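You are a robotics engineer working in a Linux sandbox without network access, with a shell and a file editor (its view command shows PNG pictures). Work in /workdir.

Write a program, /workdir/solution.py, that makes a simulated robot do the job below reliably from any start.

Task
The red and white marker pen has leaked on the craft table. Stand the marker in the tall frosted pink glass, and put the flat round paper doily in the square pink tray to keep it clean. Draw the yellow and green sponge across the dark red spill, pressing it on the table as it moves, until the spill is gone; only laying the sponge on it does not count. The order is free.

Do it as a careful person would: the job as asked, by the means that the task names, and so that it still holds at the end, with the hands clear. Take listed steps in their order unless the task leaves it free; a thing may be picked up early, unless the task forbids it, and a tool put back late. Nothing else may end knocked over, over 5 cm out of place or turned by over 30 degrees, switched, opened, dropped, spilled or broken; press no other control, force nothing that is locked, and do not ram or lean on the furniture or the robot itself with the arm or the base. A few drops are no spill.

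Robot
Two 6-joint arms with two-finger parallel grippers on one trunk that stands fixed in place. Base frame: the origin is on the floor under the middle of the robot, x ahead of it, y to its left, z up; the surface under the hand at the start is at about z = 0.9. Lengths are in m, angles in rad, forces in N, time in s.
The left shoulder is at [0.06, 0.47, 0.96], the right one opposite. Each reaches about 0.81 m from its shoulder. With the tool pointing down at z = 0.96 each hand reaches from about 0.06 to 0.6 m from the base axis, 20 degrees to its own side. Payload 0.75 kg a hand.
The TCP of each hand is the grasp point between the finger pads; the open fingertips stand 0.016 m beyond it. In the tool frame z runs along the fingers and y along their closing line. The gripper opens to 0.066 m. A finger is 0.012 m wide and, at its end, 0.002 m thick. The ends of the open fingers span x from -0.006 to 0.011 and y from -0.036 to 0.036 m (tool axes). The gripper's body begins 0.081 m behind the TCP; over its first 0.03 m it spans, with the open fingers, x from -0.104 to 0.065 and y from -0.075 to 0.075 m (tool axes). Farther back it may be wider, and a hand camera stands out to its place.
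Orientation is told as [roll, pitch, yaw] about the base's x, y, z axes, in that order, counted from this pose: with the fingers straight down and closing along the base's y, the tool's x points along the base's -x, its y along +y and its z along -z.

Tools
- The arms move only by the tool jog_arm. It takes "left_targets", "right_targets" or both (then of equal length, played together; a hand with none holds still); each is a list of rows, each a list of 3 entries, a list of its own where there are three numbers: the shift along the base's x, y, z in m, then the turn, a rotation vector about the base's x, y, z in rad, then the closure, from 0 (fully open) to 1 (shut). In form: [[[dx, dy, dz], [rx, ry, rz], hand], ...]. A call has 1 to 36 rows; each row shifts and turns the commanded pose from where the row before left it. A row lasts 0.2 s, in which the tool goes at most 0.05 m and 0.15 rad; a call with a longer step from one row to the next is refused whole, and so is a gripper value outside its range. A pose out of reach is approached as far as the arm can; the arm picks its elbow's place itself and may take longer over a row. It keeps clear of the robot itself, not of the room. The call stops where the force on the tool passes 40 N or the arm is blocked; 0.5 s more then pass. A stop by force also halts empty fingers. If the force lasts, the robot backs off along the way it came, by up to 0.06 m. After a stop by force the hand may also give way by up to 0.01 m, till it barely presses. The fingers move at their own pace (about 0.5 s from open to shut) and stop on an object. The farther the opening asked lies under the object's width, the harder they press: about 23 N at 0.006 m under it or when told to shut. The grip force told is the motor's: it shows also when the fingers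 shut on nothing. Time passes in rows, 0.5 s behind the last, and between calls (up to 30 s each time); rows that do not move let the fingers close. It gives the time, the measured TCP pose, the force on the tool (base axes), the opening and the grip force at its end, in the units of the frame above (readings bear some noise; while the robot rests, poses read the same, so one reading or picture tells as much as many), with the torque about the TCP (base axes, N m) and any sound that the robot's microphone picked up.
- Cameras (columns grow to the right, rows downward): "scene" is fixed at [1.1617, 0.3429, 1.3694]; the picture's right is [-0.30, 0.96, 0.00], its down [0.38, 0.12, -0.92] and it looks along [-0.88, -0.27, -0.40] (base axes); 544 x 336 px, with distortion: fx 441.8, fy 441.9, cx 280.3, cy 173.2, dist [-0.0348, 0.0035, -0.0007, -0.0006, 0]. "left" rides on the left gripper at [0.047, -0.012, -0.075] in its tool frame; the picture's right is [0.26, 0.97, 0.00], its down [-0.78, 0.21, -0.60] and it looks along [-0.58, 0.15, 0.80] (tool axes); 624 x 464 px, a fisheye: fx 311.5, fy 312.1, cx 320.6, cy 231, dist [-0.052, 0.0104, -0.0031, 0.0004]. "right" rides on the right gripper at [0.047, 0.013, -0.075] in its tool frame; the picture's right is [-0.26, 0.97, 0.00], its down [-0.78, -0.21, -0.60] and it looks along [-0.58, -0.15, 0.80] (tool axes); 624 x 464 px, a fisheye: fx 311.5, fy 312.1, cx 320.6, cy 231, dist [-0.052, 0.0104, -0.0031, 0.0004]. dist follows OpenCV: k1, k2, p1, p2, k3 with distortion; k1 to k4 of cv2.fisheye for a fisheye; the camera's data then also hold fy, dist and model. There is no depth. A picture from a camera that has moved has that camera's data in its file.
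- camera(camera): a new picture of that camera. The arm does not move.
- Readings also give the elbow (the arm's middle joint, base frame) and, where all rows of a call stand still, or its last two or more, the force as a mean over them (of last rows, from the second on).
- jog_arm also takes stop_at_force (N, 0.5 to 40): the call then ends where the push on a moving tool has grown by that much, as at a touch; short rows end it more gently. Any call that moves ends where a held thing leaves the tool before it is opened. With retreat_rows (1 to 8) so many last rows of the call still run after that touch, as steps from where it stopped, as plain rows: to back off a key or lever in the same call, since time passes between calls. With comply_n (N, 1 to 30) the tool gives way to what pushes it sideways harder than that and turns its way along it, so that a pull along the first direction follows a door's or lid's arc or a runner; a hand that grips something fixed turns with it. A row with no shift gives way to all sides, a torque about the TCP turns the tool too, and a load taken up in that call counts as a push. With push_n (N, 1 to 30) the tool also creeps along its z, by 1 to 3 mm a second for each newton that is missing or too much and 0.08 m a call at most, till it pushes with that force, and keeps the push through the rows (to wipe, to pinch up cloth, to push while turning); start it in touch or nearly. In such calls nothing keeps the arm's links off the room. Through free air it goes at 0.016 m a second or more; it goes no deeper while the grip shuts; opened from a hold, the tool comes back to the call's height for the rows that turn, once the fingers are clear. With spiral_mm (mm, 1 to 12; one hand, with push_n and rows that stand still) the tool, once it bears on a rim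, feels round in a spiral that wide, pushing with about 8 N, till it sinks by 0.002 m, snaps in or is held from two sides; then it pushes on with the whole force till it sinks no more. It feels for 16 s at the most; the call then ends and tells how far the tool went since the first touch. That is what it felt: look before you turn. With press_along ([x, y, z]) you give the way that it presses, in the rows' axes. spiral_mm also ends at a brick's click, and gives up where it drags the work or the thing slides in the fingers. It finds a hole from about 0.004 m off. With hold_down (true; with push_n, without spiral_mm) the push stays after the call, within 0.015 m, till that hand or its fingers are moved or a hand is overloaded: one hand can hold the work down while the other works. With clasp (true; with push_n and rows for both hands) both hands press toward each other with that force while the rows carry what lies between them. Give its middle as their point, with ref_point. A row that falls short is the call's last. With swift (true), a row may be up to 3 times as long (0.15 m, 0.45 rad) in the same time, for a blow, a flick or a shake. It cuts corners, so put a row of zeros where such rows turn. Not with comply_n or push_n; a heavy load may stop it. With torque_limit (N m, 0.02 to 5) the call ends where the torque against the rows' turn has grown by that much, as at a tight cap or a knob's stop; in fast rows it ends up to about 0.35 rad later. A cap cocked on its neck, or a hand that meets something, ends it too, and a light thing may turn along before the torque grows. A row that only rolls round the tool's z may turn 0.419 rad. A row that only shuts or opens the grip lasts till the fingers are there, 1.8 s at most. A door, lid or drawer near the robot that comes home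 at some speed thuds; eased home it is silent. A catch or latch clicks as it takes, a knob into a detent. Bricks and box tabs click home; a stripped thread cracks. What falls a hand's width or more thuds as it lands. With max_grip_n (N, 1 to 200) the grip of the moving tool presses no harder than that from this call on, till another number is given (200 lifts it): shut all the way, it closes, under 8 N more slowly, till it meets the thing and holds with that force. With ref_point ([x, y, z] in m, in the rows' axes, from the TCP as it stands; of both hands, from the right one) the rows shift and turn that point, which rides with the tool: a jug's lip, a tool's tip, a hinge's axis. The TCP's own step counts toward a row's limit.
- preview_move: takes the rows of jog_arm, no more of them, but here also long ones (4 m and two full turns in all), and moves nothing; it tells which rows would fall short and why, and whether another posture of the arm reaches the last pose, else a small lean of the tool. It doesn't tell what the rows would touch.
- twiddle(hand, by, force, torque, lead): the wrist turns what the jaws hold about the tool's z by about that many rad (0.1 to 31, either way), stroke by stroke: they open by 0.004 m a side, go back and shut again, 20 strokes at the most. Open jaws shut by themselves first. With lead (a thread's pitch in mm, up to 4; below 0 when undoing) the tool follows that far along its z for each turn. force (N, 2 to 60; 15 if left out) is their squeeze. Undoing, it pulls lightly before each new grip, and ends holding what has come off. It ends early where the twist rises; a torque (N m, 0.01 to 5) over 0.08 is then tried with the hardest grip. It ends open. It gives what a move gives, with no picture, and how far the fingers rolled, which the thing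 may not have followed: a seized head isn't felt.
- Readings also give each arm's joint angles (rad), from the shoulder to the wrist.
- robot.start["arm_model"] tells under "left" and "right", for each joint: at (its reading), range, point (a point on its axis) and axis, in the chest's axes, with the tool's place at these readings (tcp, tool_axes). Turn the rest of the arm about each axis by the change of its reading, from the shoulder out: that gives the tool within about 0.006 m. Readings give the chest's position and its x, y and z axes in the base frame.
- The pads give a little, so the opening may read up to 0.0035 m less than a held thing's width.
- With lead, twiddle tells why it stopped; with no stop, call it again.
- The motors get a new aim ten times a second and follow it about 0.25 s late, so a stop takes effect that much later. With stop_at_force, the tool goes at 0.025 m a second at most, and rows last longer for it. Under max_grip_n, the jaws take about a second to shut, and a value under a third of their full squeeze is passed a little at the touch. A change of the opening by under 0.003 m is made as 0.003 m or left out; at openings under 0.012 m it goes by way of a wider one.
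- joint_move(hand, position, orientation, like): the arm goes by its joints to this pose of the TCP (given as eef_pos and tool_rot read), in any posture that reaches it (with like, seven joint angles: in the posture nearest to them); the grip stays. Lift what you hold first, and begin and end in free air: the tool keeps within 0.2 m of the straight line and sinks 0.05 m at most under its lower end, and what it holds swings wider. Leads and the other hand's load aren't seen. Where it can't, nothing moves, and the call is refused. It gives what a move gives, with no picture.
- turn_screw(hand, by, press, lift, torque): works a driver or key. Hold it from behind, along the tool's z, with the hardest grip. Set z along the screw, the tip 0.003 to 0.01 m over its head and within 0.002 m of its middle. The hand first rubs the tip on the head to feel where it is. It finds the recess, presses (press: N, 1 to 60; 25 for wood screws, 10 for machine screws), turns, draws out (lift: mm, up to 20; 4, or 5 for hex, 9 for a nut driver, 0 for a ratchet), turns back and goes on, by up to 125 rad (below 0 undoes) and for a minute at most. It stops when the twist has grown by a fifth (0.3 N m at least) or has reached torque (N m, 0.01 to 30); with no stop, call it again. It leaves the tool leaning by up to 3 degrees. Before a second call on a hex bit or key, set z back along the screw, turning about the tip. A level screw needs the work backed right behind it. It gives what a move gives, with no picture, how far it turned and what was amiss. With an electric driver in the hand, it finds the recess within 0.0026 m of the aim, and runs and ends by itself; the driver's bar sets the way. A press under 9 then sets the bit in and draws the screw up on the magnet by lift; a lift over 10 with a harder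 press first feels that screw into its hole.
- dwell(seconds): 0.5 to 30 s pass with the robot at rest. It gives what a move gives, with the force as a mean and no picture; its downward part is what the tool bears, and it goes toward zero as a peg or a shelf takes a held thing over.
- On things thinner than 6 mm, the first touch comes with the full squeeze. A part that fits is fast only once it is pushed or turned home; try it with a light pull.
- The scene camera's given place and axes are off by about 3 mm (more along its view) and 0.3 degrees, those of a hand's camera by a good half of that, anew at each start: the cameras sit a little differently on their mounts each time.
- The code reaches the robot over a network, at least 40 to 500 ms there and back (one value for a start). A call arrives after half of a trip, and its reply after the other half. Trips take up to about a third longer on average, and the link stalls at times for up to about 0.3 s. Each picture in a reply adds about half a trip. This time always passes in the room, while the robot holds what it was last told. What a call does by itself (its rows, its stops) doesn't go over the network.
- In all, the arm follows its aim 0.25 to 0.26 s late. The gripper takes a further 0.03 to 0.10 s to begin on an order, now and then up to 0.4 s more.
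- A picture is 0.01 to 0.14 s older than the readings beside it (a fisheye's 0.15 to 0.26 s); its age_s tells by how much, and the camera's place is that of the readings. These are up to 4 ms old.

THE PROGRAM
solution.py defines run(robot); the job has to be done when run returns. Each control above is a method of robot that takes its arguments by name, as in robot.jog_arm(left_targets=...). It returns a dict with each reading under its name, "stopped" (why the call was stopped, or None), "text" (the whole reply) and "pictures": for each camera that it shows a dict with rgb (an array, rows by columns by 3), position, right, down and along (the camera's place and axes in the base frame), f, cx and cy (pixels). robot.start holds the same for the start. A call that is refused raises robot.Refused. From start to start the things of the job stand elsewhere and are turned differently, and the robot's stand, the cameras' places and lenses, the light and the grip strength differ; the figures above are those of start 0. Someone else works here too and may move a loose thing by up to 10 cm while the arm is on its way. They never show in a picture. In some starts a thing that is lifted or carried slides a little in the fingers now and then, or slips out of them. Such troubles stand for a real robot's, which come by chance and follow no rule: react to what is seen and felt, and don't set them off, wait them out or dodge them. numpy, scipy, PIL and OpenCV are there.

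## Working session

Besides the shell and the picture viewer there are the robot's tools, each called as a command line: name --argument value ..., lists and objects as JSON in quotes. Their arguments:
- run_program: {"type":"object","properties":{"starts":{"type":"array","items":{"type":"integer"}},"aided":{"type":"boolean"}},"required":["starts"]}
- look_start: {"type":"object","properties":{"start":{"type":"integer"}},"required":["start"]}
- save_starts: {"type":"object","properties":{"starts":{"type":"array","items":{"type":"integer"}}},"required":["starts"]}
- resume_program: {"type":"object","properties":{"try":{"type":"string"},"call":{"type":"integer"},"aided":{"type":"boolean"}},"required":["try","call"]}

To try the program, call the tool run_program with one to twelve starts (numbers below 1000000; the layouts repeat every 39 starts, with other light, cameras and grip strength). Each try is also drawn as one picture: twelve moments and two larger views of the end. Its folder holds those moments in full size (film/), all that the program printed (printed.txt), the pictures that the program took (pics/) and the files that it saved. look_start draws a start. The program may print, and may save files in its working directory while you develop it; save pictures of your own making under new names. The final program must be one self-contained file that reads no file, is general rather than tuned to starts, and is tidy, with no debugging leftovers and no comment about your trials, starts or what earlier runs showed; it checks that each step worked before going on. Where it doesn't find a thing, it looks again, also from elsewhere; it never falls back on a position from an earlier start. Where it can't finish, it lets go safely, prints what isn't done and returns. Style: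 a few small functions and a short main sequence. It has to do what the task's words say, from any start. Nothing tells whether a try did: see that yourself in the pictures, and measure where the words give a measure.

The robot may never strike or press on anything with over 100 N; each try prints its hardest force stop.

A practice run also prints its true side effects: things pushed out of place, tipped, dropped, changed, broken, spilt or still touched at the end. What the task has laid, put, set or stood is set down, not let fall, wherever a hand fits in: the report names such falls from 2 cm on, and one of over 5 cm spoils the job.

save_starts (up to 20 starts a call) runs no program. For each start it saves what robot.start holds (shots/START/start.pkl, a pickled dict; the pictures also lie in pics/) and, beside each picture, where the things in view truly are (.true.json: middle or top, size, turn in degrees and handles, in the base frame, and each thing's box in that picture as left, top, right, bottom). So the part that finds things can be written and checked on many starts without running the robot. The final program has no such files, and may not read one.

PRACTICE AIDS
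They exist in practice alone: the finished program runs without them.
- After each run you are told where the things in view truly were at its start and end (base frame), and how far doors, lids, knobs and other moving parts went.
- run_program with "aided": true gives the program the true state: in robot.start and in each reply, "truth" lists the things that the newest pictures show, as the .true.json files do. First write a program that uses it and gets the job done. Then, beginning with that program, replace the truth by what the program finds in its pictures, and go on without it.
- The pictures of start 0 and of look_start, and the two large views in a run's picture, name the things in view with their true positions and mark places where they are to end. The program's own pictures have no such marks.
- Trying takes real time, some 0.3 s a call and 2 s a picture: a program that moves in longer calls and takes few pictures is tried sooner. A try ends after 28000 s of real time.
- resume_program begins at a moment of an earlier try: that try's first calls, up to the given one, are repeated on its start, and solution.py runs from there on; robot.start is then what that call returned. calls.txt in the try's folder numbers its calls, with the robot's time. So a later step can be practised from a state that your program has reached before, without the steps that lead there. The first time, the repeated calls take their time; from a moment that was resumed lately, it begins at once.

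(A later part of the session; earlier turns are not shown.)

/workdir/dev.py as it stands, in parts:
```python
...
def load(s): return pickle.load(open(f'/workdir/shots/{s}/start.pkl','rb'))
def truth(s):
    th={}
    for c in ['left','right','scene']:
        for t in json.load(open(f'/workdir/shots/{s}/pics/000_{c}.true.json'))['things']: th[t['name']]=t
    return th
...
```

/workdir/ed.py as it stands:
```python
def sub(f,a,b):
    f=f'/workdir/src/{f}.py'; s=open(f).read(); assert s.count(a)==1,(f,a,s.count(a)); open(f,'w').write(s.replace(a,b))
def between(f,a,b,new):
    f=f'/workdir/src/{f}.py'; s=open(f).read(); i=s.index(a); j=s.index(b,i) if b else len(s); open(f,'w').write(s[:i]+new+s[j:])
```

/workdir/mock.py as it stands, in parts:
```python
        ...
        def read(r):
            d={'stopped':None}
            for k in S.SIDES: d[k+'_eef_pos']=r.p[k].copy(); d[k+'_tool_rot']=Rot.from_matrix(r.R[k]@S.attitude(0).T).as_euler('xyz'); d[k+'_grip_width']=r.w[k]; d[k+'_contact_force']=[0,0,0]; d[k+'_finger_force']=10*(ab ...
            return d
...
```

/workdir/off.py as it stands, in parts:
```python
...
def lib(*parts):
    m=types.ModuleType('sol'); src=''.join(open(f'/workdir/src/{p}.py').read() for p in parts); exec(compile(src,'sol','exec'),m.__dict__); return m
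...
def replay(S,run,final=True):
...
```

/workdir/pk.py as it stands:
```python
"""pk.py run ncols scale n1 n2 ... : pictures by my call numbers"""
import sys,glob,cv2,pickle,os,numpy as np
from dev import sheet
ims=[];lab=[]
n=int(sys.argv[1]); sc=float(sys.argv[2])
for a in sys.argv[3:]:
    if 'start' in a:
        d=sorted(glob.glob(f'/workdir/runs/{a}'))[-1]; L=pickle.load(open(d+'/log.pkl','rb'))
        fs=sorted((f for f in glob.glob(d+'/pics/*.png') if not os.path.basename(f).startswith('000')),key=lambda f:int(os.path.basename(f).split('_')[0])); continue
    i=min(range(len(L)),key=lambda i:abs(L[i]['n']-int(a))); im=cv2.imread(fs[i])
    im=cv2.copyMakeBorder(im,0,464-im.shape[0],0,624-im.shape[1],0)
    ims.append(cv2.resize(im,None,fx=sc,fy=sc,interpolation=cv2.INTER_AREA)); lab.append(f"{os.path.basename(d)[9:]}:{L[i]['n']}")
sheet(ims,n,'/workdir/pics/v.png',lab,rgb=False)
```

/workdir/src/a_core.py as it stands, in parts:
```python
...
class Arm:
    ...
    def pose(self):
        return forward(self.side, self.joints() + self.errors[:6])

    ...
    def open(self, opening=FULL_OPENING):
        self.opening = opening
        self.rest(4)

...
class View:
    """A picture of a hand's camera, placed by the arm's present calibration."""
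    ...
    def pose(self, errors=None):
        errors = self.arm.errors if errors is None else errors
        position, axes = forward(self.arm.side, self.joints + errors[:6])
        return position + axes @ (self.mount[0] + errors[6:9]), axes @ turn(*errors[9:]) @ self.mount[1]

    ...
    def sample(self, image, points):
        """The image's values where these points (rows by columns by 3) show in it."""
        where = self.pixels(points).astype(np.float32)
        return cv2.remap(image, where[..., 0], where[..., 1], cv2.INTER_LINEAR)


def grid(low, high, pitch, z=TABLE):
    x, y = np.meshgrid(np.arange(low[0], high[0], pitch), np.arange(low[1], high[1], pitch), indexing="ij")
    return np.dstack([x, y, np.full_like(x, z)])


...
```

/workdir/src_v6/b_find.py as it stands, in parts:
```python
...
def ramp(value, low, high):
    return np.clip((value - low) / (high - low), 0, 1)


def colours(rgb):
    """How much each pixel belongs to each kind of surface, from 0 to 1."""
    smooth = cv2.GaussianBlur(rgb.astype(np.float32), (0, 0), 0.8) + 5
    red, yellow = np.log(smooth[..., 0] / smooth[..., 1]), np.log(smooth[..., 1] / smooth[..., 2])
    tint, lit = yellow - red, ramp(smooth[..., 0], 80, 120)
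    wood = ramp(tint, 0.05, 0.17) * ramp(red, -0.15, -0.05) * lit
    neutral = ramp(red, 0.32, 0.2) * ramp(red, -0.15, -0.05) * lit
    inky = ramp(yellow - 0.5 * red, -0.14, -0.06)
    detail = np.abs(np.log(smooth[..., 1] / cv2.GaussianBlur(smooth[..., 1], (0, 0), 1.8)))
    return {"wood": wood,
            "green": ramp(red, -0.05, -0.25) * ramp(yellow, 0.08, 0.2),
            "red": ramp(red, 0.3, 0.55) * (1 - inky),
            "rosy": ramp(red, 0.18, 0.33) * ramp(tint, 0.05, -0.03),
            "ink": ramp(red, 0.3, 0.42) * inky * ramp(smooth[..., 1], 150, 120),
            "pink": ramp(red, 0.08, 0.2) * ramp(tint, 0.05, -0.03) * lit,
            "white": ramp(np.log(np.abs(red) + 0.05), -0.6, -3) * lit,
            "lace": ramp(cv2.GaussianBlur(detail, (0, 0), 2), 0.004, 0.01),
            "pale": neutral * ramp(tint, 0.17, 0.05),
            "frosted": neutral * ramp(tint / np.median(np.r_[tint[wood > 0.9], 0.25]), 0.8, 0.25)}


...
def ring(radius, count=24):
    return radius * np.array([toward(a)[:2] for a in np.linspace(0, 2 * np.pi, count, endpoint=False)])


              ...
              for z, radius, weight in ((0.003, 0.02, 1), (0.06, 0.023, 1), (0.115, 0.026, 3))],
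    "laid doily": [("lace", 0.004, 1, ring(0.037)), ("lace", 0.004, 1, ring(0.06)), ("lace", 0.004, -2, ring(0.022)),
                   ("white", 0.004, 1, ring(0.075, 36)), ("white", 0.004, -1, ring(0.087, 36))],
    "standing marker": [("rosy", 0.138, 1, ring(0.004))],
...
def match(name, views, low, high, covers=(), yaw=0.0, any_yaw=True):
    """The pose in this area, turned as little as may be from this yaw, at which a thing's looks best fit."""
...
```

run_program --starts '[102,118,119,121,124,126,127,128,130,132,133,134]' --aided true

```text
start 102: the program ran to its end; ended at 550 s after 404 calls; force stops 0; side effects: none; picture: runs/046_start102/film.png
truly, at the start (base frame, m): marker pen middle [0.4, -0.256, 0.909], turned -4.0 degrees; pink tumbler top [0.361, -0.371, 0.909], turned 31.0 degrees; flat paper doily middle [0.38, -0.001, 0.9], its own corners [[0.428, 0.069, 0.9], [0.31, 0.046, 0.9], [0.333, -0.072, 0.9], [0.451, -0.049, 0.9]], 100% lying open; doily tray middle [0.478, 0.135, 0.911], turned -8.0 degrees; sponge middle [0.337, -0.145, 0.916]; frosted glass middle [0.361, -0.371, 0.958], turned 31.0 degrees; hanging ribbon middle [0.582, -0.507, 0.921], its own corners [[0.481, -0.442, 0.9], [0.504, -0.412, 0.9], [0.532, -0.547, 0.9], [0.496, -0.538, 0.9]], 54% lying open
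truly, at the end (base frame, m): marker pen middle [0.361, -0.37, 0.976], turned -70.0 degrees; pink tumbler top [0.361, -0.371, 0.909], turned 31.0 degrees; flat paper doily middle [0.465, 0.129, 0.904], its own corners [[0.481, 0.212, 0.904], [0.381, 0.145, 0.904], [0.448, 0.045, 0.904], [0.548, 0.112, 0.904]], 100% lying open; doily tray middle [0.457, 0.131, 0.911], turned -8.0 degrees; sponge middle [0.336, -0.147, 0.916]; frosted glass middle [0.361, -0.371, 0.958], turned 31.0 degrees; hanging ribbon middle [0.582, -0.507, 0.921], its own corners [[0.481, -0.442, 0.9], [0.504, -0.412, 0.9], [0.532, -0.547, 0.9], [0.496, -0.538, 0.9]], 54% lying open
Could not stand the marker in the glass: the fingers missed the marker

start 118: the program ran to its end; ended at 442 s after 313 calls; force stops 0; side effects: none; picture: runs/046_start118/film.png
truly, at the start (base frame, m): marker pen middle [0.465, -0.261, 0.909], turned 141.0 degrees; pink tumbler top [0.329, -0.421, 0.909], turned 96.0 degrees; flat paper doily middle [0.43, 0.05, 0.9], its own corners [[0.479, 0.119, 0.9], [0.36, 0.099, 0.9], [0.381, -0.02, 0.9], [0.5, 0.001, 0.9]], 100% lying open; doily tray middle [0.451, 0.305, 0.911], turned -70.0 degrees; sponge middle [0.343, -0.069, 0.916]; frosted glass middle [0.329, -0.421, 0.958], turned 96.0 degrees; hanging ribbon middle [0.632, -0.457, 0.921], its own corners [[0.53, -0.392, 0.9], [0.554, -0.362, 0.9], [0.582, -0.497, 0.9], [0.545, -0.488, 0.9]], 54% lying open
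truly, at the end (base frame, m): marker pen middle [0.325, -0.427, 0.976], turned -37.0 degrees; pink tumbler top [0.329, -0.421, 0.909], turned 96.0 degrees; flat paper doily middle [0.436, 0.297, 0.904], its own corners [[0.432, 0.382, 0.904], [0.351, 0.294, 0.904], [0.439, 0.212, 0.904], [0.521, 0.301, 0.904]], 100% lying open; doily tray middle [0.439, 0.298, 0.911], turned -70.0 degrees; sponge middle [0.337, -0.073, 0.916]; frosted glass middle [0.329, -0.421, 0.958], turned 96.0 degrees; hanging ribbon middle [0.632, -0.457, 0.921], its own corners [[0.53, -0.392, 0.9], [0.554, -0.362, 0.9], [0.582, -0.497, 0.9], [0.545, -0.488, 0.9]], 54% lying open

start 119: the program ran to its end; ended at 476 s after 368 calls; force stops 0; side effects: none; picture: runs/046_start119/film.png
truly, at the start (base frame, m): marker pen middle [0.538, -0.298, 0.909], turned -148.0 degrees; pink tumbler top [0.372, -0.325, 0.909], turned -101.0 degrees; flat paper doily middle [0.43, 0.05, 0.9], its own corners [[0.479, 0.119, 0.9], [0.36, 0.099, 0.9], [0.381, -0.02, 0.9], [0.5, 0.001, 0.9]], 100% lying open; doily tray middle [0.547, 0.225, 0.911], turned -66.0 degrees; sponge middle [0.377, -0.113, 0.916]; frosted glass middle [0.372, -0.325, 0.958], turned -101.0 degrees
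truly, at the end (base frame, m): marker pen middle [0.368, -0.329, 0.976], turned -50.0 degrees; pink tumbler top [0.372, -0.325, 0.909], turned -101.0 degrees; flat paper doily middle [0.535, 0.215, 0.905], its own corners [[0.536, 0.3, 0.904], [0.451, 0.216, 0.908], [0.534, 0.13, 0.905], [0.62, 0.214, 0.904]], 100% lying open; doily tray middle [0.532, 0.217, 0.911], turned -66.0 degrees; sponge middle [0.369, -0.114, 0.916]; frosted glass middle [0.372, -0.325, 0.958], turned -101.0 degrees; hanging ribbon middle [0.632, -0.457, 0.921], its own corners [[0.53, -0.392, 0.9], [0.554, -0.362, 0.9], [0.582, -0.497, 0.9], [0.545, -0.488, 0.9]], 54% lying open

start 121: the program ran to its end; ended at 455 s after 341 calls; force stops 0; side effects: none; picture: runs/046_start121/film.png
truly, at the start (base frame, m): marker pen middle [0.317, -0.278, 0.909], turned 111.0 degrees; pink tumbler top [0.299, -0.401, 0.909], turned 128.0 degrees; flat paper doily middle [0.38, 0.05, 0.9], its own corners [[0.429, 0.12, 0.9], [0.31, 0.099, 0.9], [0.331, -0.02, 0.9], [0.45, 0.001, 0.9]], 100% lying open; doily tray middle [0.477, 0.342, 0.911], turned -15.0 degrees; sponge middle [0.26, -0.063, 0.916]; frosted glass middle [0.299, -0.401, 0.958], turned 128.0 degrees; hanging ribbon middle [0.582, -0.457, 0.921], its own corners [[0.481, -0.392, 0.9], [0.504, -0.362, 0.9], [0.532, -0.497, 0.9], [0.496, -0.488, 0.9]], 54% lying open
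truly, at the end (base frame, m): marker pen middle [0.295, -0.404, 0.976], turned -33.0 degrees; pink tumbler top [0.299, -0.401, 0.909], turned 128.0 degrees; flat paper doily middle [0.468, 0.332, 0.904], its own corners [[0.457, 0.417, 0.904], [0.384, 0.321, 0.904], [0.479, 0.248, 0.904], [0.553, 0.344, 0.904]], 100% lying open; doily tray middle [0.468, 0.334, 0.911], turned -16.0 degrees; sponge middle [0.264, -0.067, 0.916]; frosted glass middle [0.299, -0.401, 0.958], turned 128.0 degrees; hanging ribbon middle [0.582, -0.457, 0.921], its own corners [[0.481, -0.392, 0.9], [0.504, -0.362, 0.9], [0.532, -0.497, 0.9], [0.496, -0.488, 0.9]], 54% lying open

start 124: the program ran to its end; ended at 325 s after 250 calls; force stops 0; side effects: none; picture: runs/046_start124/film.png
truly, at the start (base frame, m): marker pen middle [0.504, -0.275, 0.909], turned 93.0 degrees; pink tumbler top [0.36, -0.433, 0.909], turned 105.0 degrees; flat paper doily middle [0.38, 0.05, 0.9], its own corners [[0.429, 0.12, 0.9], [0.31, 0.099, 0.9], [0.331, -0.02, 0.9], [0.45, 0.001, 0.9]], 100% lying open; doily tray middle [0.438, 0.305, 0.911], turned -45.0 degrees; sponge middle [0.348, -0.174, 0.916]; frosted glass middle [0.36, -0.433, 0.958], turned 105.0 degrees; hanging ribbon middle [0.582, -0.457, 0.921], its own corners [[0.481, -0.392, 0.9], [0.504, -0.362, 0.9], [0.532, -0.497, 0.9], [0.496, -0.488, 0.9]], 54% lying open; bead dish middle [0.79, 0.39, 0.917], turned -180.0 degrees
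truly, at the end (base frame, m): marker pen middle [0.36, -0.431, 0.976], turned -57.0 degrees; pink tumbler top [0.36, -0.433, 0.909], turned 105.0 degrees; flat paper doily middle [0.434, 0.303, 0.904], its own corners [[0.428, 0.387, 0.904], [0.35, 0.297, 0.905], [0.441, 0.218, 0.904], [0.519, 0.309, 0.904]], 100% lying open; doily tray middle [0.438, 0.305, 0.911], turned -45.0 degrees; sponge middle [0.339, -0.177, 0.916]; frosted glass middle [0.36, -0.433, 0.958], turned 105.0 degrees; hanging ribbon middle [0.582, -0.457, 0.921], its own corners [[0.481, -0.392, 0.9], [0.504, -0.362, 0.9], [0.532, -0.497, 0.9], [0.496, -0.488, 0.9]], 54% lying open

start 126: the program ran to its end; ended at 412 s after 281 calls; force stops 0; side effects: none; picture: runs/046_start126/film.png
truly, at the start (base frame, m): marker pen middle [0.478, -0.18, 0.909], turned -162.0 degrees; pink tumbler top [0.364, -0.368, 0.909], turned -55.0 degrees; flat paper doily middle [0.38, 0.1, 0.9], its own corners [[0.429, 0.17, 0.9], [0.31, 0.149, 0.9], [0.331, 0.03, 0.9], [0.45, 0.051, 0.9]], 100% lying open; doily tray middle [0.417, 0.385, 0.911], turned 67.0 degrees; sponge middle [0.336, -0.179, 0.916]; frosted glass middle [0.364, -0.368, 0.958], turned -55.0 degrees; hanging ribbon middle [0.582, -0.407, 0.921], its own corners [[0.481, -0.342, 0.9], [0.504, -0.312, 0.9], [0.532, -0.447, 0.9], [0.496, -0.438, 0.9]], 54% lying open
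truly, at the end (base frame, m): marker pen middle [0.36, -0.368, 0.976], turned -82.0 degrees; pink tumbler top [0.364, -0.368, 0.909], turned -55.0 degrees; flat paper doily middle [0.416, 0.384, 0.904], its own corners [[0.398, 0.466, 0.904], [0.333, 0.365, 0.904], [0.434, 0.301, 0.904], [0.499, 0.402, 0.904]], 100% lying open; doily tray middle [0.417, 0.385, 0.911], turned 67.0 degrees; sponge middle [0.327, -0.179, 0.916]; frosted glass middle [0.364, -0.368, 0.958], turned -55.0 degrees; hanging ribbon middle [0.582, -0.407, 0.921], its own corners [[0.481, -0.342, 0.9], [0.504, -0.312, 0.9], [0.532, -0.447, 0.9], [0.496, -0.438, 0.9]], 54% lying open

start 127: the program ran to its end; ended at 517 s after 351 calls; force stops 0; side effects: none; picture: runs/046_start127/film.png
truly, at the start (base frame, m): marker pen middle [0.385, -0.239, 0.909], turned 170.0 degrees; pink tumbler top [0.436, -0.428, 0.909], turned 110.0 degrees; flat paper doily middle [0.38, 0.1, 0.9], its own corners [[0.429, 0.169, 0.9], [0.31, 0.149, 0.9], [0.331, 0.03, 0.9], [0.45, 0.051, 0.9]], 100% lying open; doily tray middle [0.475, 0.279, 0.911], turned -139.0 degrees; sponge middle [0.301, -0.075, 0.916]; frosted glass middle [0.436, -0.428, 0.958], turned 110.0 degrees; hanging ribbon middle [0.582, -0.407, 0.921], its own corners [[0.48, -0.342, 0.9], [0.504, -0.312, 0.9], [0.532, -0.447, 0.9], [0.495, -0.438, 0.9]], 54% lying open; doily wreath middle [0.706, -0.542, 0.958], turned 180.0 degrees
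truly, at the end (base frame, m): marker pen middle [0.436, -0.424, 0.976], turned -71.0 degrees; pink tumbler top [0.436, -0.428, 0.909], turned 110.0 degrees; flat paper doily middle [0.479, 0.266, 0.904], its own corners [[0.478, 0.351, 0.904], [0.395, 0.264, 0.904], [0.481, 0.181, 0.904], [0.564, 0.267, 0.904]], 100% lying open; doily tray middle [0.481, 0.267, 0.911], turned -140.0 degrees; sponge middle [0.297, -0.079, 0.916]; frosted glass middle [0.436, -0.428, 0.958], turned 110.0 degrees; hanging ribbon middle [0.582, -0.407, 0.921], its own corners [[0.48, -0.342, 0.9], [0.504, -0.312, 0.9], [0.532, -0.447, 0.9], [0.495, -0.438, 0.9]], 54% lying open

start 128: the program ran to its end; ended at 527 s after 349 calls; force stops 0; side effects: none; picture: runs/046_start128/film.png
truly, at the start (base frame, m): marker pen middle [0.331, -0.023, 0.909], turned 177.0 degrees; pink tumbler top [0.375, -0.216, 0.909], turned 150.0 degrees; flat paper doily middle [0.38, 0.299, 0.9], its own corners [[0.428, 0.369, 0.9], [0.31, 0.348, 0.9], [0.331, 0.229, 0.9], [0.449, 0.251, 0.9]], 100% lying open; doily tray middle [0.486, 0.439, 0.911], turned 42.0 degrees; sponge middle [0.325, 0.089, 0.916]; frosted glass middle [0.375, -0.216, 0.958], turned 150.0 degrees; hanging ribbon middle [0.582, -0.207, 0.921], its own corners [[0.48, -0.142, 0.9], [0.504, -0.112, 0.9], [0.532, -0.247, 0.9], [0.496, -0.238, 0.9]], 54% lying open
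truly, at the end (base frame, m): marker pen middle [0.376, -0.218, 0.976], turned -27.0 degrees; pink tumbler top [0.375, -0.216, 0.909], turned 150.0 degrees; flat paper doily middle [0.473, 0.426, 0.904], its own corners [[0.46, 0.51, 0.904], [0.389, 0.413, 0.904], [0.486, 0.342, 0.904], [0.557, 0.439, 0.904]], 100% lying open; doily tray middle [0.478, 0.429, 0.911], turned 41.0 degrees; sponge middle [0.327, 0.088, 0.916]; frosted glass middle [0.375, -0.216, 0.958], turned 150.0 degrees

start 130: the program ran to its end; ended at 750 s after 522 calls; force stops 0; side effects: none; picture: runs/046_start130/film.png
truly, at the start (base frame, m): marker pen middle [0.304, -0.221, 0.909], turned -89.0 degrees; pink tumbler top [0.452, -0.402, 0.909], turned -15.0 degrees; flat paper doily middle [0.43, 0.05, 0.9], its own corners [[0.479, 0.119, 0.9], [0.36, 0.099, 0.9], [0.381, -0.02, 0.9], [0.5, 0.001, 0.9]], 100% lying open; doily tray middle [0.438, 0.268, 0.911], turned -164.0 degrees; sponge middle [0.313, -0.079, 0.916]; frosted glass middle [0.452, -0.402, 0.958], turned -15.0 degrees; hanging ribbon middle [0.632, -0.457, 0.921], its own corners [[0.53, -0.392, 0.9], [0.554, -0.362, 0.9], [0.582, -0.497, 0.9], [0.545, -0.488, 0.9]], 54% lying open
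truly, at the end (base frame, m): marker pen middle [0.445, -0.405, 0.976], turned 49.0 degrees; pink tumbler top [0.452, -0.402, 0.909], turned -15.0 degrees; flat paper doily middle [0.436, 0.26, 0.904], its own corners [[0.44, 0.345, 0.904], [0.351, 0.264, 0.904], [0.432, 0.175, 0.904], [0.521, 0.256, 0.904]], 100% lying open; doily tray middle [0.435, 0.267, 0.911], turned -164.0 degrees; sponge middle [0.311, -0.075, 0.916]; frosted glass middle [0.452, -0.402, 0.958], turned -15.0 degrees
Could not stand the marker in the glass: the fingers missed the marker
Could not put the doily in the tray: the doily does not lie in the tray
Could not put the doily in the tray: the doily was not found
Could not put the doily in the tray: the doily was not found
Could not put the doily in the tray: the doily was not found
NOT DONE: put the doily in the tray

start 132: the program ran to its end; ended at 502 s after 377 calls; force stops 0; side effects: none; picture: runs/046_start132/film.png
truly, at the start (base frame, m): marker pen middle [0.422, -0.272, 0.909], turned 86.0 degrees; pink tumbler top [0.311, -0.332, 0.909], turned -175.0 degrees; flat paper doily middle [0.38, 0.1, 0.9], its own corners [[0.429, 0.17, 0.9], [0.31, 0.149, 0.9], [0.331, 0.03, 0.9], [0.45, 0.051, 0.9]], 100% lying open; doily tray middle [0.434, 0.305, 0.911], turned -166.0 degrees; sponge middle [0.334, -0.102, 0.916]; frosted glass middle [0.311, -0.332, 0.958], turned -175.0 degrees; hanging ribbon middle [0.582, -0.407, 0.921], its own corners [[0.481, -0.342, 0.9], [0.504, -0.312, 0.9], [0.532, -0.447, 0.9], [0.496, -0.438, 0.9]], 54% lying open
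truly, at the end (base frame, m): marker pen middle [0.31, -0.333, 0.976], turned -30.0 degrees; pink tumbler top [0.311, -0.332, 0.909], turned -175.0 degrees; flat paper doily middle [0.434, 0.312, 0.905], its own corners [[0.43, 0.397, 0.904], [0.349, 0.308, 0.906], [0.438, 0.227, 0.905], [0.519, 0.316, 0.904]], 100% lying open; doily tray middle [0.433, 0.316, 0.911], turned -166.0 degrees; sponge middle [0.333, -0.105, 0.916]; frosted glass middle [0.311, -0.332, 0.958], turned -175.0 degrees; hanging ribbon middle [0.582, -0.407, 0.921], its own corners [[0.481, -0.342, 0.9], [0.504, -0.312, 0.9], [0.532, -0.447, 0.9], [0.496, -0.438, 0.9]], 54% lying open

start 133: the program ran to its end; ended at 464 s after 371 calls; force stops 0; side effects: none; picture: runs/046_start133/film.png
truly, at the start (base frame, m): marker pen middle [0.506, -0.305, 0.909], turned 162.0 degrees; pink tumbler top [0.489, -0.531, 0.909], turned -163.0 degrees; flat paper doily middle [0.429, 0.0, 0.9], its own corners [[0.478, 0.069, 0.9], [0.36, 0.049, 0.9], [0.38, -0.069, 0.9], [0.499, -0.049, 0.9]], 100% lying open; doily tray middle [0.529, 0.151, 0.911], turned 32.0 degrees; sponge middle [0.337, -0.183, 0.916]; frosted glass middle [0.489, -0.531, 0.958], turned -163.0 degrees; hanging ribbon middle [0.632, -0.507, 0.921], its own corners [[0.531, -0.442, 0.9], [0.554, -0.412, 0.9], [0.582, -0.547, 0.9], [0.546, -0.538, 0.9]], 54% lying open
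truly, at the end (base frame, m): marker pen middle [0.483, -0.533, 0.976], turned -73.0 degrees; pink tumbler top [0.489, -0.531, 0.909], turned -163.0 degrees; flat paper doily middle [0.517, 0.142, 0.904], its own corners [[0.529, 0.226, 0.904], [0.433, 0.154, 0.906], [0.505, 0.058, 0.904], [0.601, 0.13, 0.904]], 100% lying open; doily tray middle [0.508, 0.141, 0.911], turned 31.0 degrees; sponge middle [0.332, -0.189, 0.916]; frosted glass middle [0.489, -0.531, 0.958], turned -163.0 degrees; hanging ribbon middle [0.632, -0.507, 0.921], its own corners [[0.531, -0.442, 0.9], [0.554, -0.412, 0.9], [0.582, -0.547, 0.9], [0.546, -0.538, 0.9]], 54% lying open

start 134: the program ran to its end; ended at 443 s after 283 calls; force stops 0; side effects: none; picture: runs/046_start134/film.png
truly, at the start (base frame, m): marker pen middle [0.408, -0.319, 0.909], turned 143.0 degrees; pink tumbler top [0.298, -0.396, 0.909], turned 163.0 degrees; flat paper doily middle [0.38, 0.0, 0.9], its own corners [[0.429, 0.069, 0.9], [0.31, 0.049, 0.9], [0.331, -0.07, 0.9], [0.45, -0.049, 0.9]], 100% lying open; doily tray middle [0.509, 0.237, 0.911], turned 77.0 degrees; sponge middle [0.292, -0.164, 0.916]; frosted glass middle [0.298, -0.396, 0.958], turned 163.0 degrees
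truly, at the end (base frame, m): marker pen middle [0.293, -0.4, 0.976], turned -36.0 degrees; pink tumbler top [0.298, -0.396, 0.909], turned 163.0 degrees; flat paper doily middle [0.504, 0.233, 0.904], its own corners [[0.509, 0.318, 0.904], [0.419, 0.238, 0.905], [0.498, 0.149, 0.904], [0.588, 0.228, 0.904]], 100% lying open; doily tray middle [0.509, 0.237, 0.911], turned 77.0 degrees; sponge middle [0.29, -0.165, 0.916]; frosted glass middle [0.298, -0.396, 0.958], turned 163.0 degrees; hanging ribbon middle [0.582, -0.507, 0.921], its own corners [[0.48, -0.442, 0.9], [0.504, -0.412, 0.9], [0.532, -0.547, 0.9], [0.495, -0.538, 0.9]], 54% lying open
```

```bash
cd /workdir; grep -H "# laid" runs/046*/moves.txt | cut -c10-130; n=$(grep -B3 "# laid" runs/046_start130/moves.txt | grep camera | head -2 | cut -d' ' -f1); grep -B8 -m1 "# laid" runs/046_start130/moves.txt | grep camera
```

```text
start102/moves.txt:   # laid laid doily [ 0.008 -0.002  0.004] top 0.904 open 1.0 z [0.904, 0.904, 0.904, 0.904] fit 0.80
start118/moves.txt:   # laid laid doily [-0.003 -0.001  0.004] top 0.904 open 1.0 z [0.904, 0.904, 0.904, 0.904] fit 0.80
start119/moves.txt:   # laid laid doily [ 0.003 -0.002  0.005] top 0.912 open 1.0 z [0.904, 0.908, 0.905, 0.904] fit 0.55
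start121/moves.txt:   # laid laid doily [ 0.    -0.002  0.004] top 0.904 open 1.0 z [0.904, 0.904, 0.904, 0.904] fit 0.78
start124/moves.txt:   # laid laid doily [-0.004 -0.002  0.004] top 0.906 open 1.0 z [0.904, 0.905, 0.904, 0.904] fit 0.80
start126/moves.txt:   # laid laid doily [-0.001 -0.001  0.004] top 0.907 open 1.0 z [0.904, 0.904, 0.904, 0.904] fit 0.77
start127/moves.txt:   # laid laid doily [-0.002 -0.001  0.004] top 0.904 open 1.0 z [0.904, 0.904, 0.904, 0.904] fit 0.61
start128/moves.txt:   # laid laid doily [-0.005 -0.003  0.004] top 0.904 open 1.0 z [0.904, 0.904, 0.904, 0.904] fit 0.80
start130/moves.txt:   # laid laid doily [ 0.001 -0.007  0.004] top 0.904 open 1.0 z [0.904, 0.904, 0.904, 0.904] fit 0.24
start130/moves.txt:   # laid laid doily [ 0.001 -0.007  0.004] top 0.904 open 1.0 z [0.904, 0.904, 0.904, 0.904] fit 0.29
start132/moves.txt:   # laid laid doily [ 0.001 -0.004  0.005] top 0.91 open 1.0 z [0.904, 0.906, 0.905, 0.904] fit 0.81 
start133/moves.txt:   # laid laid doily [0.009 0.001 0.004] top 0.906 open 1.0 z [0.904, 0.906, 0.904, 0.904] fit 0.80 [0
start134/moves.txt:   # laid laid doily [-0.005 -0.004  0.004] top 0.905 open 1.0 z [0.904, 0.905, 0.904, 0.904] fit 0.60
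260 camera left
263 camera left
```

```bash
cd /workdir; cat laid.py; grep "# laid" runs/046_start130/moves.txt | cut -c100-; g() { grep -B8 -m1 "# laid" runs/$1/moves.txt | grep camera | cut -d' ' -f1; }; python3 pk.py 2 1 046_start130 260 263 046_start119 $(g 046_start119)
```

```text
from off import *
import re
from multiprocessing import Pool
def one(d):
    S=lib('a_core','b_find'); run=os.path.basename(d)
    lines=open(d+'/moves.txt').read().split('\n'); cams=[];pos=[];neg=[]
    for l in lines:
        if re.match(r'\d+ camera (left|right)',l): cams.append(int(l.split()[0]))
        if '# laid' in l: pos.append(cams[-2:])
        if '# fit tray 1 0.13' in l and not pos: neg.append(cams[-1:])
    arms,views=replay(S,run); V={v.n:v for v in views}; out=[]
    for tag,sets in (('P',pos[:1]),('N',neg[-1:])):
        for ns in sets:
            vs=[V[n] for n in ns]; t=np.array(vs[-1].truth['doily tray']['centre']); dd=np.array(vs[-1].truth['flat paper doily']['centre'])
            tr=S.match('tray',vs,t-0.02,t+0.02)
            m=S.match('laid doily',vs,tr.place-0.05,tr.place+0.05)
            out.append((tag,run,round(m.fit,2),round(1000*np.linalg.norm((m.place-tr.place-(dd-t))[:2])) if tag=='P' else 0))
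    return out
if __name__=='__main__':
    ds=[d for d in sorted(glob.glob('/workdir/runs/0[2-9]*')) if os.path.exists(d+'/moves.txt') and '# laid' in open(d+'/moves.txt').read()]
    r=sum(Pool(2).map(one,ds),[])
    print('P',' '.join(f'{x[2]}/{x[3]}' for x in sorted(r,key=lambda x:x[2]) if x[0]=='P')); print('N',' '.join(f'{x[2]}' for x in sorted(r,key=lambda x:-x[2]) if x[0]=='N'))
    print([x[1] for x in sorted(r,key=lambda x:x[2]) if x[0]=='P'][:4])
.24 [0.468 0.326] 0 
.29 [0.429 0.265] 0 
```

View /workdir/pics/v.png

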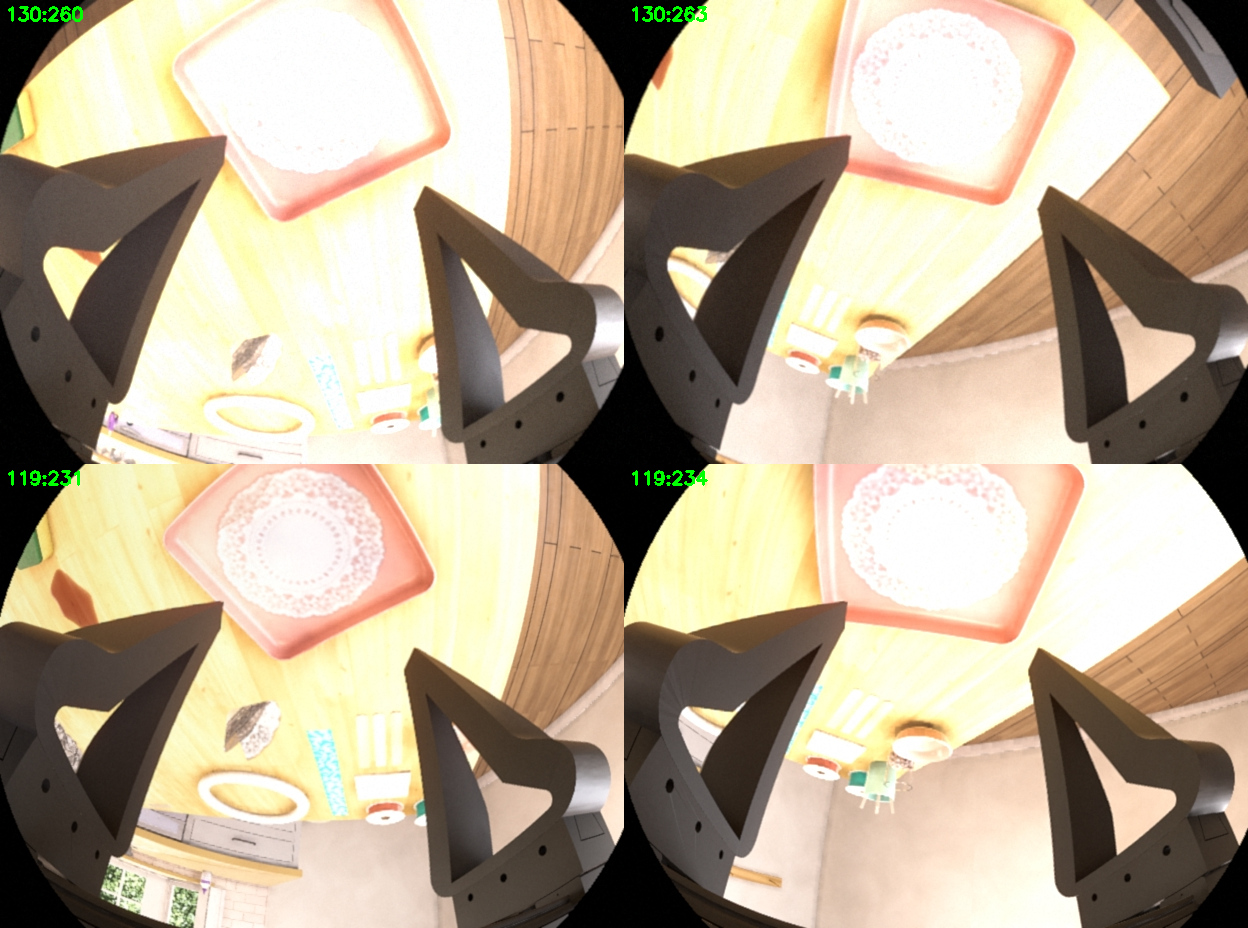

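```bash
cd /workdir; cat > laid2.py <<'E'
from off import *
import re
from multiprocessing import Pool
def one(d):
    S=lib('a_core','b_find'); run=os.path.basename(d)
    lines=open(d+'/moves.txt').read().split('\n'); cams=[];pos=[];neg=[]
    for l in lines:
        if re.match(r'\d+ camera (left|right)',l): cams.append(int(l.split()[0]))
        if '# laid' in l and re.search(r'doily \[ *-?0.0[01]\d* +-?0\.(0[01]| )',l): pos.append(cams[-2:])
        if '# fit tray 1 0.13' in l and not pos: neg.append(cams[-1:])
    arms,views=replay(S,run); V={v.n:v for v in views}; out=[]
    for tag,sets in (('P',pos[:1]),('N',neg[-1:])):
        for ns in sets:
            vs=[V[n] for n in ns]; t=np.array(vs[-1].truth['doily tray']['centre']); dd=np.array(vs[-1].truth['flat paper doily']['centre'])
            tr=S.match('tray',vs,t-0.02,t+0.02)
            pics=[]
            for v in vs:
                pts=S.grid(tr.place-0.16,tr.place+0.16,0.002,0.904); v.colours=None
            out.append(dict(tag=tag,run=run,tray=(tr.place,tr.yaw),doily=tr.place+(dd-t)*(1,1,0),views=[(v.rgb,v.free,v.pose(),v.focal,v.middle,v.distortion) for v in vs]))
    return out
if __name__=='__main__':
    ds=[d for d in sorted(glob.glob('/workdir/runs/0[2-9]*')) if os.path.exists(d+'/moves.txt') and '# laid' in open(d+'/moves.txt').read()]
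    pickle.dump(sum(Pool(2).map(one,ds),[]),open('laid.pkl','wb'))
E
python3 laid2.py; cat > laid3.py <<'E'
from off import *
from multiprocessing import Pool
S=lib('a_core','b_find'); C=pickle.load(open('laid.pkl','rb'))
def view(t):
    v=S.View.__new__(S.View); v.rgb,v.free,p,v.focal,v.middle,v.distortion=t; v.pose=lambda e=None:p; v.colours=None; return v
def one(c):
    vs=[view(t) for t in c['views']]; p=c['tray'][0]; out=[]
    for s in [[v] for v in vs]+[vs]*(len(vs)>1):
        m=S.match('laid doily',s,p-0.05,p+0.05); out.append((round(m.fit,2),round(1000*np.linalg.norm((m.place-c['doily'])[:2]))))
    return c['tag'],c['run'],out
if __name__=='__main__':
    r=Pool(2).map(one,C)
    P=sorted((x for x in r if x[0]=='P'),key=lambda x:max(x[2])); N=sorted((x for x in r if x[0]=='N'),key=lambda x:-x[2][0][0])
    print(len(P),'P'); [print(x[1],' '.join(f'{a}/{b}' for a,b in x[2])) for x in P[:7]]; print('median',max(P[len(P)//2][2]),'worst err',max(max(x[2])[1] for x in P))
    print(len(N),'N',' '.join(f'{x[2][0][0]}' for x in N[:12]))
E
python3 laid3.py
```

```text
44 P
046_start130 0.23/75 0.25/20 0.24/76
039_start74 0.6/0 0.48/2 0.55/1
039_start73 0.5/2 0.6/2 0.56/1
045_start105 0.59/2 0.63/2 0.61/1
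044_start76 0.67/3 0.7/2 0.69/3
046_start119 0.71/2 0.33/2 0.55/2
038_start3 0.71/3 0.72/4 0.72/4
median (np.float64(0.77), 2) worst err 20
53 N 0.78 0.7 0.54 0.29 0.29 0.29 0.28 0.27 0.26 0.25 0.25 0.24
```

```bash
cd /workdir; cat > t.py <<'E'
from laid3 import *
for run in ('046_start130','046_start119','039_start74','046_start128'):
  for tag in 'PN':
    c=[c for c in C if c['run']==run and c['tag']==tag][0]
    for t in c['views']:
        v=view(t); sm=cv2.GaussianBlur(v.rgb.astype(np.float32),(0,0),0.8)+5; red=np.log(sm[...,0]/sm[...,1]); det=cv2.GaussianBlur(np.abs(np.log(sm[...,1]/cv2.GaussianBlur(sm[...,1],(0,0),1.8))),(0,0),2)
        o=[]
        for r in (0.02,0.037,0.06,0.075,0.087):
            p=(np.c_[S.ring(r,36),np.zeros(36)]+(c['doily'] if tag=='P' else c['tray'][0])+(0,0,0.004))[None]
            o.append(f"G{np.median(v.sample(sm[...,1],p)):.0f} r{np.median(v.sample(red,p)):.3f} d{1000*np.median(v.sample(det,p)):.1f}")
        print(run[9:],tag,' | '.join(o))
E
python3 t.py
```

```text
130 P G259 r-0.000 d1.3 | G259 r-0.000 d1.4 | G259 r0.000 d1.5 | G259 r0.001 d1.9 | G259 r0.002 d2.4
130 P G259 r-0.000 d1.3 | G259 r0.000 d1.8 | G259 r0.003 d5.5 | G259 r0.002 d7.4 | G242 r0.059 d4.2
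130 N G222 r0.150 d2.6 | G231 r0.119 d2.7 | G242 r0.070 d2.5 | G247 r0.047 d2.5 | G234 r0.078 d3.5
119 P G254 r0.020 d1.3 | G245 r0.045 d13.1 | G242 r0.069 d17.2 | G248 r0.048 d15.7 | G203 r0.169 d4.7
119 P G260 r-0.000 d0.7 | G259 r0.001 d1.5 | G258 r0.009 d8.4 | G259 r0.000 d2.9 | G228 r0.080 d3.2
119 N G189 r0.293 d1.7 | G190 r0.287 d1.8 | G199 r0.246 d1.7 | G203 r0.217 d1.9 | G204 r0.218 d2.7
74 P G260 r-0.000 d0.5 | G259 r0.005 d8.6 | G251 r0.035 d19.3 | G257 r0.010 d16.6 | G201 r0.247 d6.4
74 P G260 r0.000 d0.6 | G259 r0.003 d5.2 | G254 r0.021 d16.0 | G260 r0.001 d10.7 | G214 r0.188 d5.6
74 N G230 r0.121 d1.4 | G230 r0.121 d1.3 | G239 r0.080 d1.4 | G247 r0.053 d1.3 | G235 r0.103 d2.9
128 P G242 r0.025 d2.3 | G223 r0.053 d19.0 | G212 r0.094 d22.4 | G222 r0.071 d21.8 | G168 r0.349 d5.6
128 P G252 r0.019 d2.3 | G237 r0.051 d18.7 | G224 r0.088 d21.4 | G236 r0.062 d22.6 | G180 r0.348 d5.2
128 N G187 r0.323 d3.2 | G184 r0.332 d3.2 | G180 r0.340 d3.1 | G178 r0.347 d3.4 | G174 r0.362 d4.4
```

```bash
cd /workdir; python3 - <<'E'
import pickle,numpy as np
C=pickle.load(open('laid.pkl','rb'))
C=[c for c in C if not(c['tag']=='N' and np.linalg.norm((c['doily']-c['tray'][0])[:2])<0.06 and c['run'][:3] in('040','041','042','043','044','039','038'))]
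print([(c['run'],(c['doily']-c['tray'][0]).round(2)) for c in C if c['tag']=='N' and np.linalg.norm((c['doily']-c['tray'][0])[:2])<0.12])
pickle.dump(C,open('laid.pkl','wb'))
from ed import *
sub('b_find','ramp(np.log(np.abs(red) + 0.05), -0.6, -3) * lit','ramp(np.log(np.abs(red) + 0.012), -0.8, -4.4) * lit')
sub('b_find','''    "laid doily": [("lace", 0.004, 1, ring(0.037)), ("lace", 0.004, 1, ring(0.06)), ("lace", 0.004, -2, ring(0.022)),
                   ("white", 0.004, 1, ring(0.075, 36)), ("white", 0.004, -1, ring(0.087, 36))],''','''    "laid doily": [("lace", 0.004, 1, ring(0.058)), ("lace", 0.004, 1, ring(0.07)), ("lace", 0.004, -2, ring(0.02)),
                   ("white", 0.004, 3, ring(0.075, 36)), ("white", 0.004, -3, ring(0.087, 36))],''')
E
python3 laid3.py
```

```text
[('022_start75', array([ 0.  , -0.01,  0.  ])), ('045_start110', array([ 0.  , -0.01,  0.  ])), ('045_start117', array([0., 0., 0.])), ('046_start124', array([ 0.01, -0.  ,  0.  ])), ('046_start133', array([-0.05,  0.03,  0.  ]))]
44 P
046_start130 0.18/12 0.37/7 0.27/9
044_start76 0.43/5 0.47/1 0.46/3
044_start3 0.5/1 0.49/2 0.5/2
043_start3 0.5/1 0.5/2 0.51/1
044_start47 0.51/2 0.5/1 0.51/2
038_start3 0.5/2 0.51/3 0.51/2
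042_start35 0.52/2 0.51/3 0.52/2
median (np.float64(0.61), 2) worst err 7
53 N 0.61 0.6 0.5 0.19 0.19 0.19 0.19 0.18 0.18 0.18 0.18 0.17
```

```bash
cd /workdir; cut -c1-260 src/y_emb.py; cat src/x_lib.py src/x_e15.py; cat emb.py
```

```text
EMB = {(0.3433, -0.2397): ([[-0.01544, -0.00141, -0.00221, 0.00248, 0.0003, 0.00188, 0.00079, 0.00113, -0.00121, 0.00072, -1e-05, -0.00039], [0.00556, 0.00829, 0.00072, -0.06087, 0.06405, 0.022, 0.00037, 0.00071, -0.00056, 0.00119, -0.00052, -5e-05]], {'marker
def embedded(robot):
    table = Table(robot); errors, things = EMB[min(EMB, key=lambda k: np.hypot(*np.subtract(k, robot.start["right_eef_pos"][:2])))]
    for arm, e in zip(table.arms, errors): arm.errors = np.array(e)
    table.things = {k: Thing(k, v[0], v[1]) for k, v in things.items()}
    d = table.things["doily"].place; table.edge = d[0] - 0.15
    g = grid(d + (0.02, -0.22, 0), d + (0.15, -0.1, 0), 0.004).reshape(-1, 3); c = d + (0.085, -0.16, 0)
    table.spill = table.ink = table.clutter = g[np.hypot((g - c)[:, 0] / 0.055, (g - c)[:, 1] / 0.039) < 1]
    for arm in table.arms: arm.park()
    return table

def tr(name): return np.array(TRUTH[_NAMES[name]]['centre'])
def syaw():
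    c = np.array(TRUTH['sponge']['corners']); d = c[1] - c[0]; e = c[3] - c[0]
    return bearing(d if np.linalg.norm(d) > np.linalg.norm(e) else e)
def state(tag, *arms):
    s, d = tr('sponge'), tr('doily'); g = Thing('sponge', s, syaw()).gap(at_height(d, TABLE)) - 0.085
    print(tag, 'sp', s, round(np.degrees(syaw()) % 180), 'do', d, TRUTH['flat paper doily']['top_z'], f'gap {g:.3f}', *[f"{a.side[0]} {a.pose()[0].round(3)} F {a.reading[a.side + '_contact_force']} w {a.width()}" for a in arms])
def apart(a, pa, Aa, b, pb, Ab):
    m, r = bulk(a, pa, Aa); n, q = bulk(b, pb, Ab)
    return np.min(np.linalg.norm(m[:, None] - n, axis=2) - r[:, None] - q)
def scene(table): table.left.robot.camera(camera='scene')
def side_grips(sponge, depth=0.024, along=0.0, away=np.zeros(3)):
    for end, lean in itertools.product((0, 1), (0.0, 0.15, 0.3, 0.45)):
        axes = attitude(sponge.yaw + end * np.pi, lean)
        yield Option(sponge.place + along * toward(sponge.yaw) + (0.032 - depth) * UP - axes @ (0.003, 0, FINGERTIP), axes, 0.07 * UP, -0.3 * lean - 2 * axes[:, 2] @ away)
def quiet(f, *a, **k):
    try: f(*a, **k)
    except Failed as e: print('   !', str(e)[:80])

def run(robot):
    table = embedded(robot); table.find(table.right, "sponge"); table.find(table.left, "doily")
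    table.things["marker"] = Thing("standing marker", table.things["glass"].place)
    free_doily(table); state("freed")
    table.ink = table.ink[:0]
    try: put_doily(table)
    except Failed as e: print(e)
    state('laid'); print(dev_doily()); scene(table)
    table.clear_hands()
"""write src/y_emb.py: calibrations and places of earlier runs, for experiments only"""
import pickle,glob,numpy as np,sys
out={}
for d in sorted(glob.glob('/workdir/runs/016_*')+glob.glob('/workdir/runs/02[34]_*')+glob.glob('/workdir/runs/039_*')):
    try: L=pickle.load(open(d+'/log.pkl','rb'))
    except Exception: continue
    if len(L)<17 or not L[16].get('things'): continue
    e=L[16]; n=int(d.split('start')[1]); key=[tuple(pickle.load(open(f'/workdir/shots/{n}/start.pkl','rb'))['right_eef_pos'][:2])] if n<39 or n in (73,74,76,47) else None
    if not key: continue
    out[key[0]]=([a.round(5).tolist() for a in e['errors']],{k:(v[1].round(4).tolist(),round(float(v[2]),3)) for k,v in e['things'].items()})
open('/workdir/src/y_emb.py','w').write(f'''

EMB = {out}
def embedded(robot):
    table = Table(robot); errors, things = EMB[min(EMB, key=lambda k: np.hypot(*np.subtract(k, robot.start["right_eef_pos"][:2])))]
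    for arm, e in zip(table.arms, errors): arm.errors = np.array(e)
    table.things = {{k: Thing(k, v[0], v[1]) for k, v in things.items()}}
    d = table.things["doily"].place; table.edge = d[0] - 0.15
    g = grid(d + (0.02, -0.22, 0), d + (0.15, -0.1, 0), 0.004).reshape(-1, 3); c = d + (0.085, -0.16, 0)
    table.spill = table.ink = table.clutter = g[np.hypot((g - c)[:, 0] / 0.055, (g - c)[:, 1] / 0.039) < 1]
    for arm in table.arms: arm.park()
    return table
''')
print(list(out))
```

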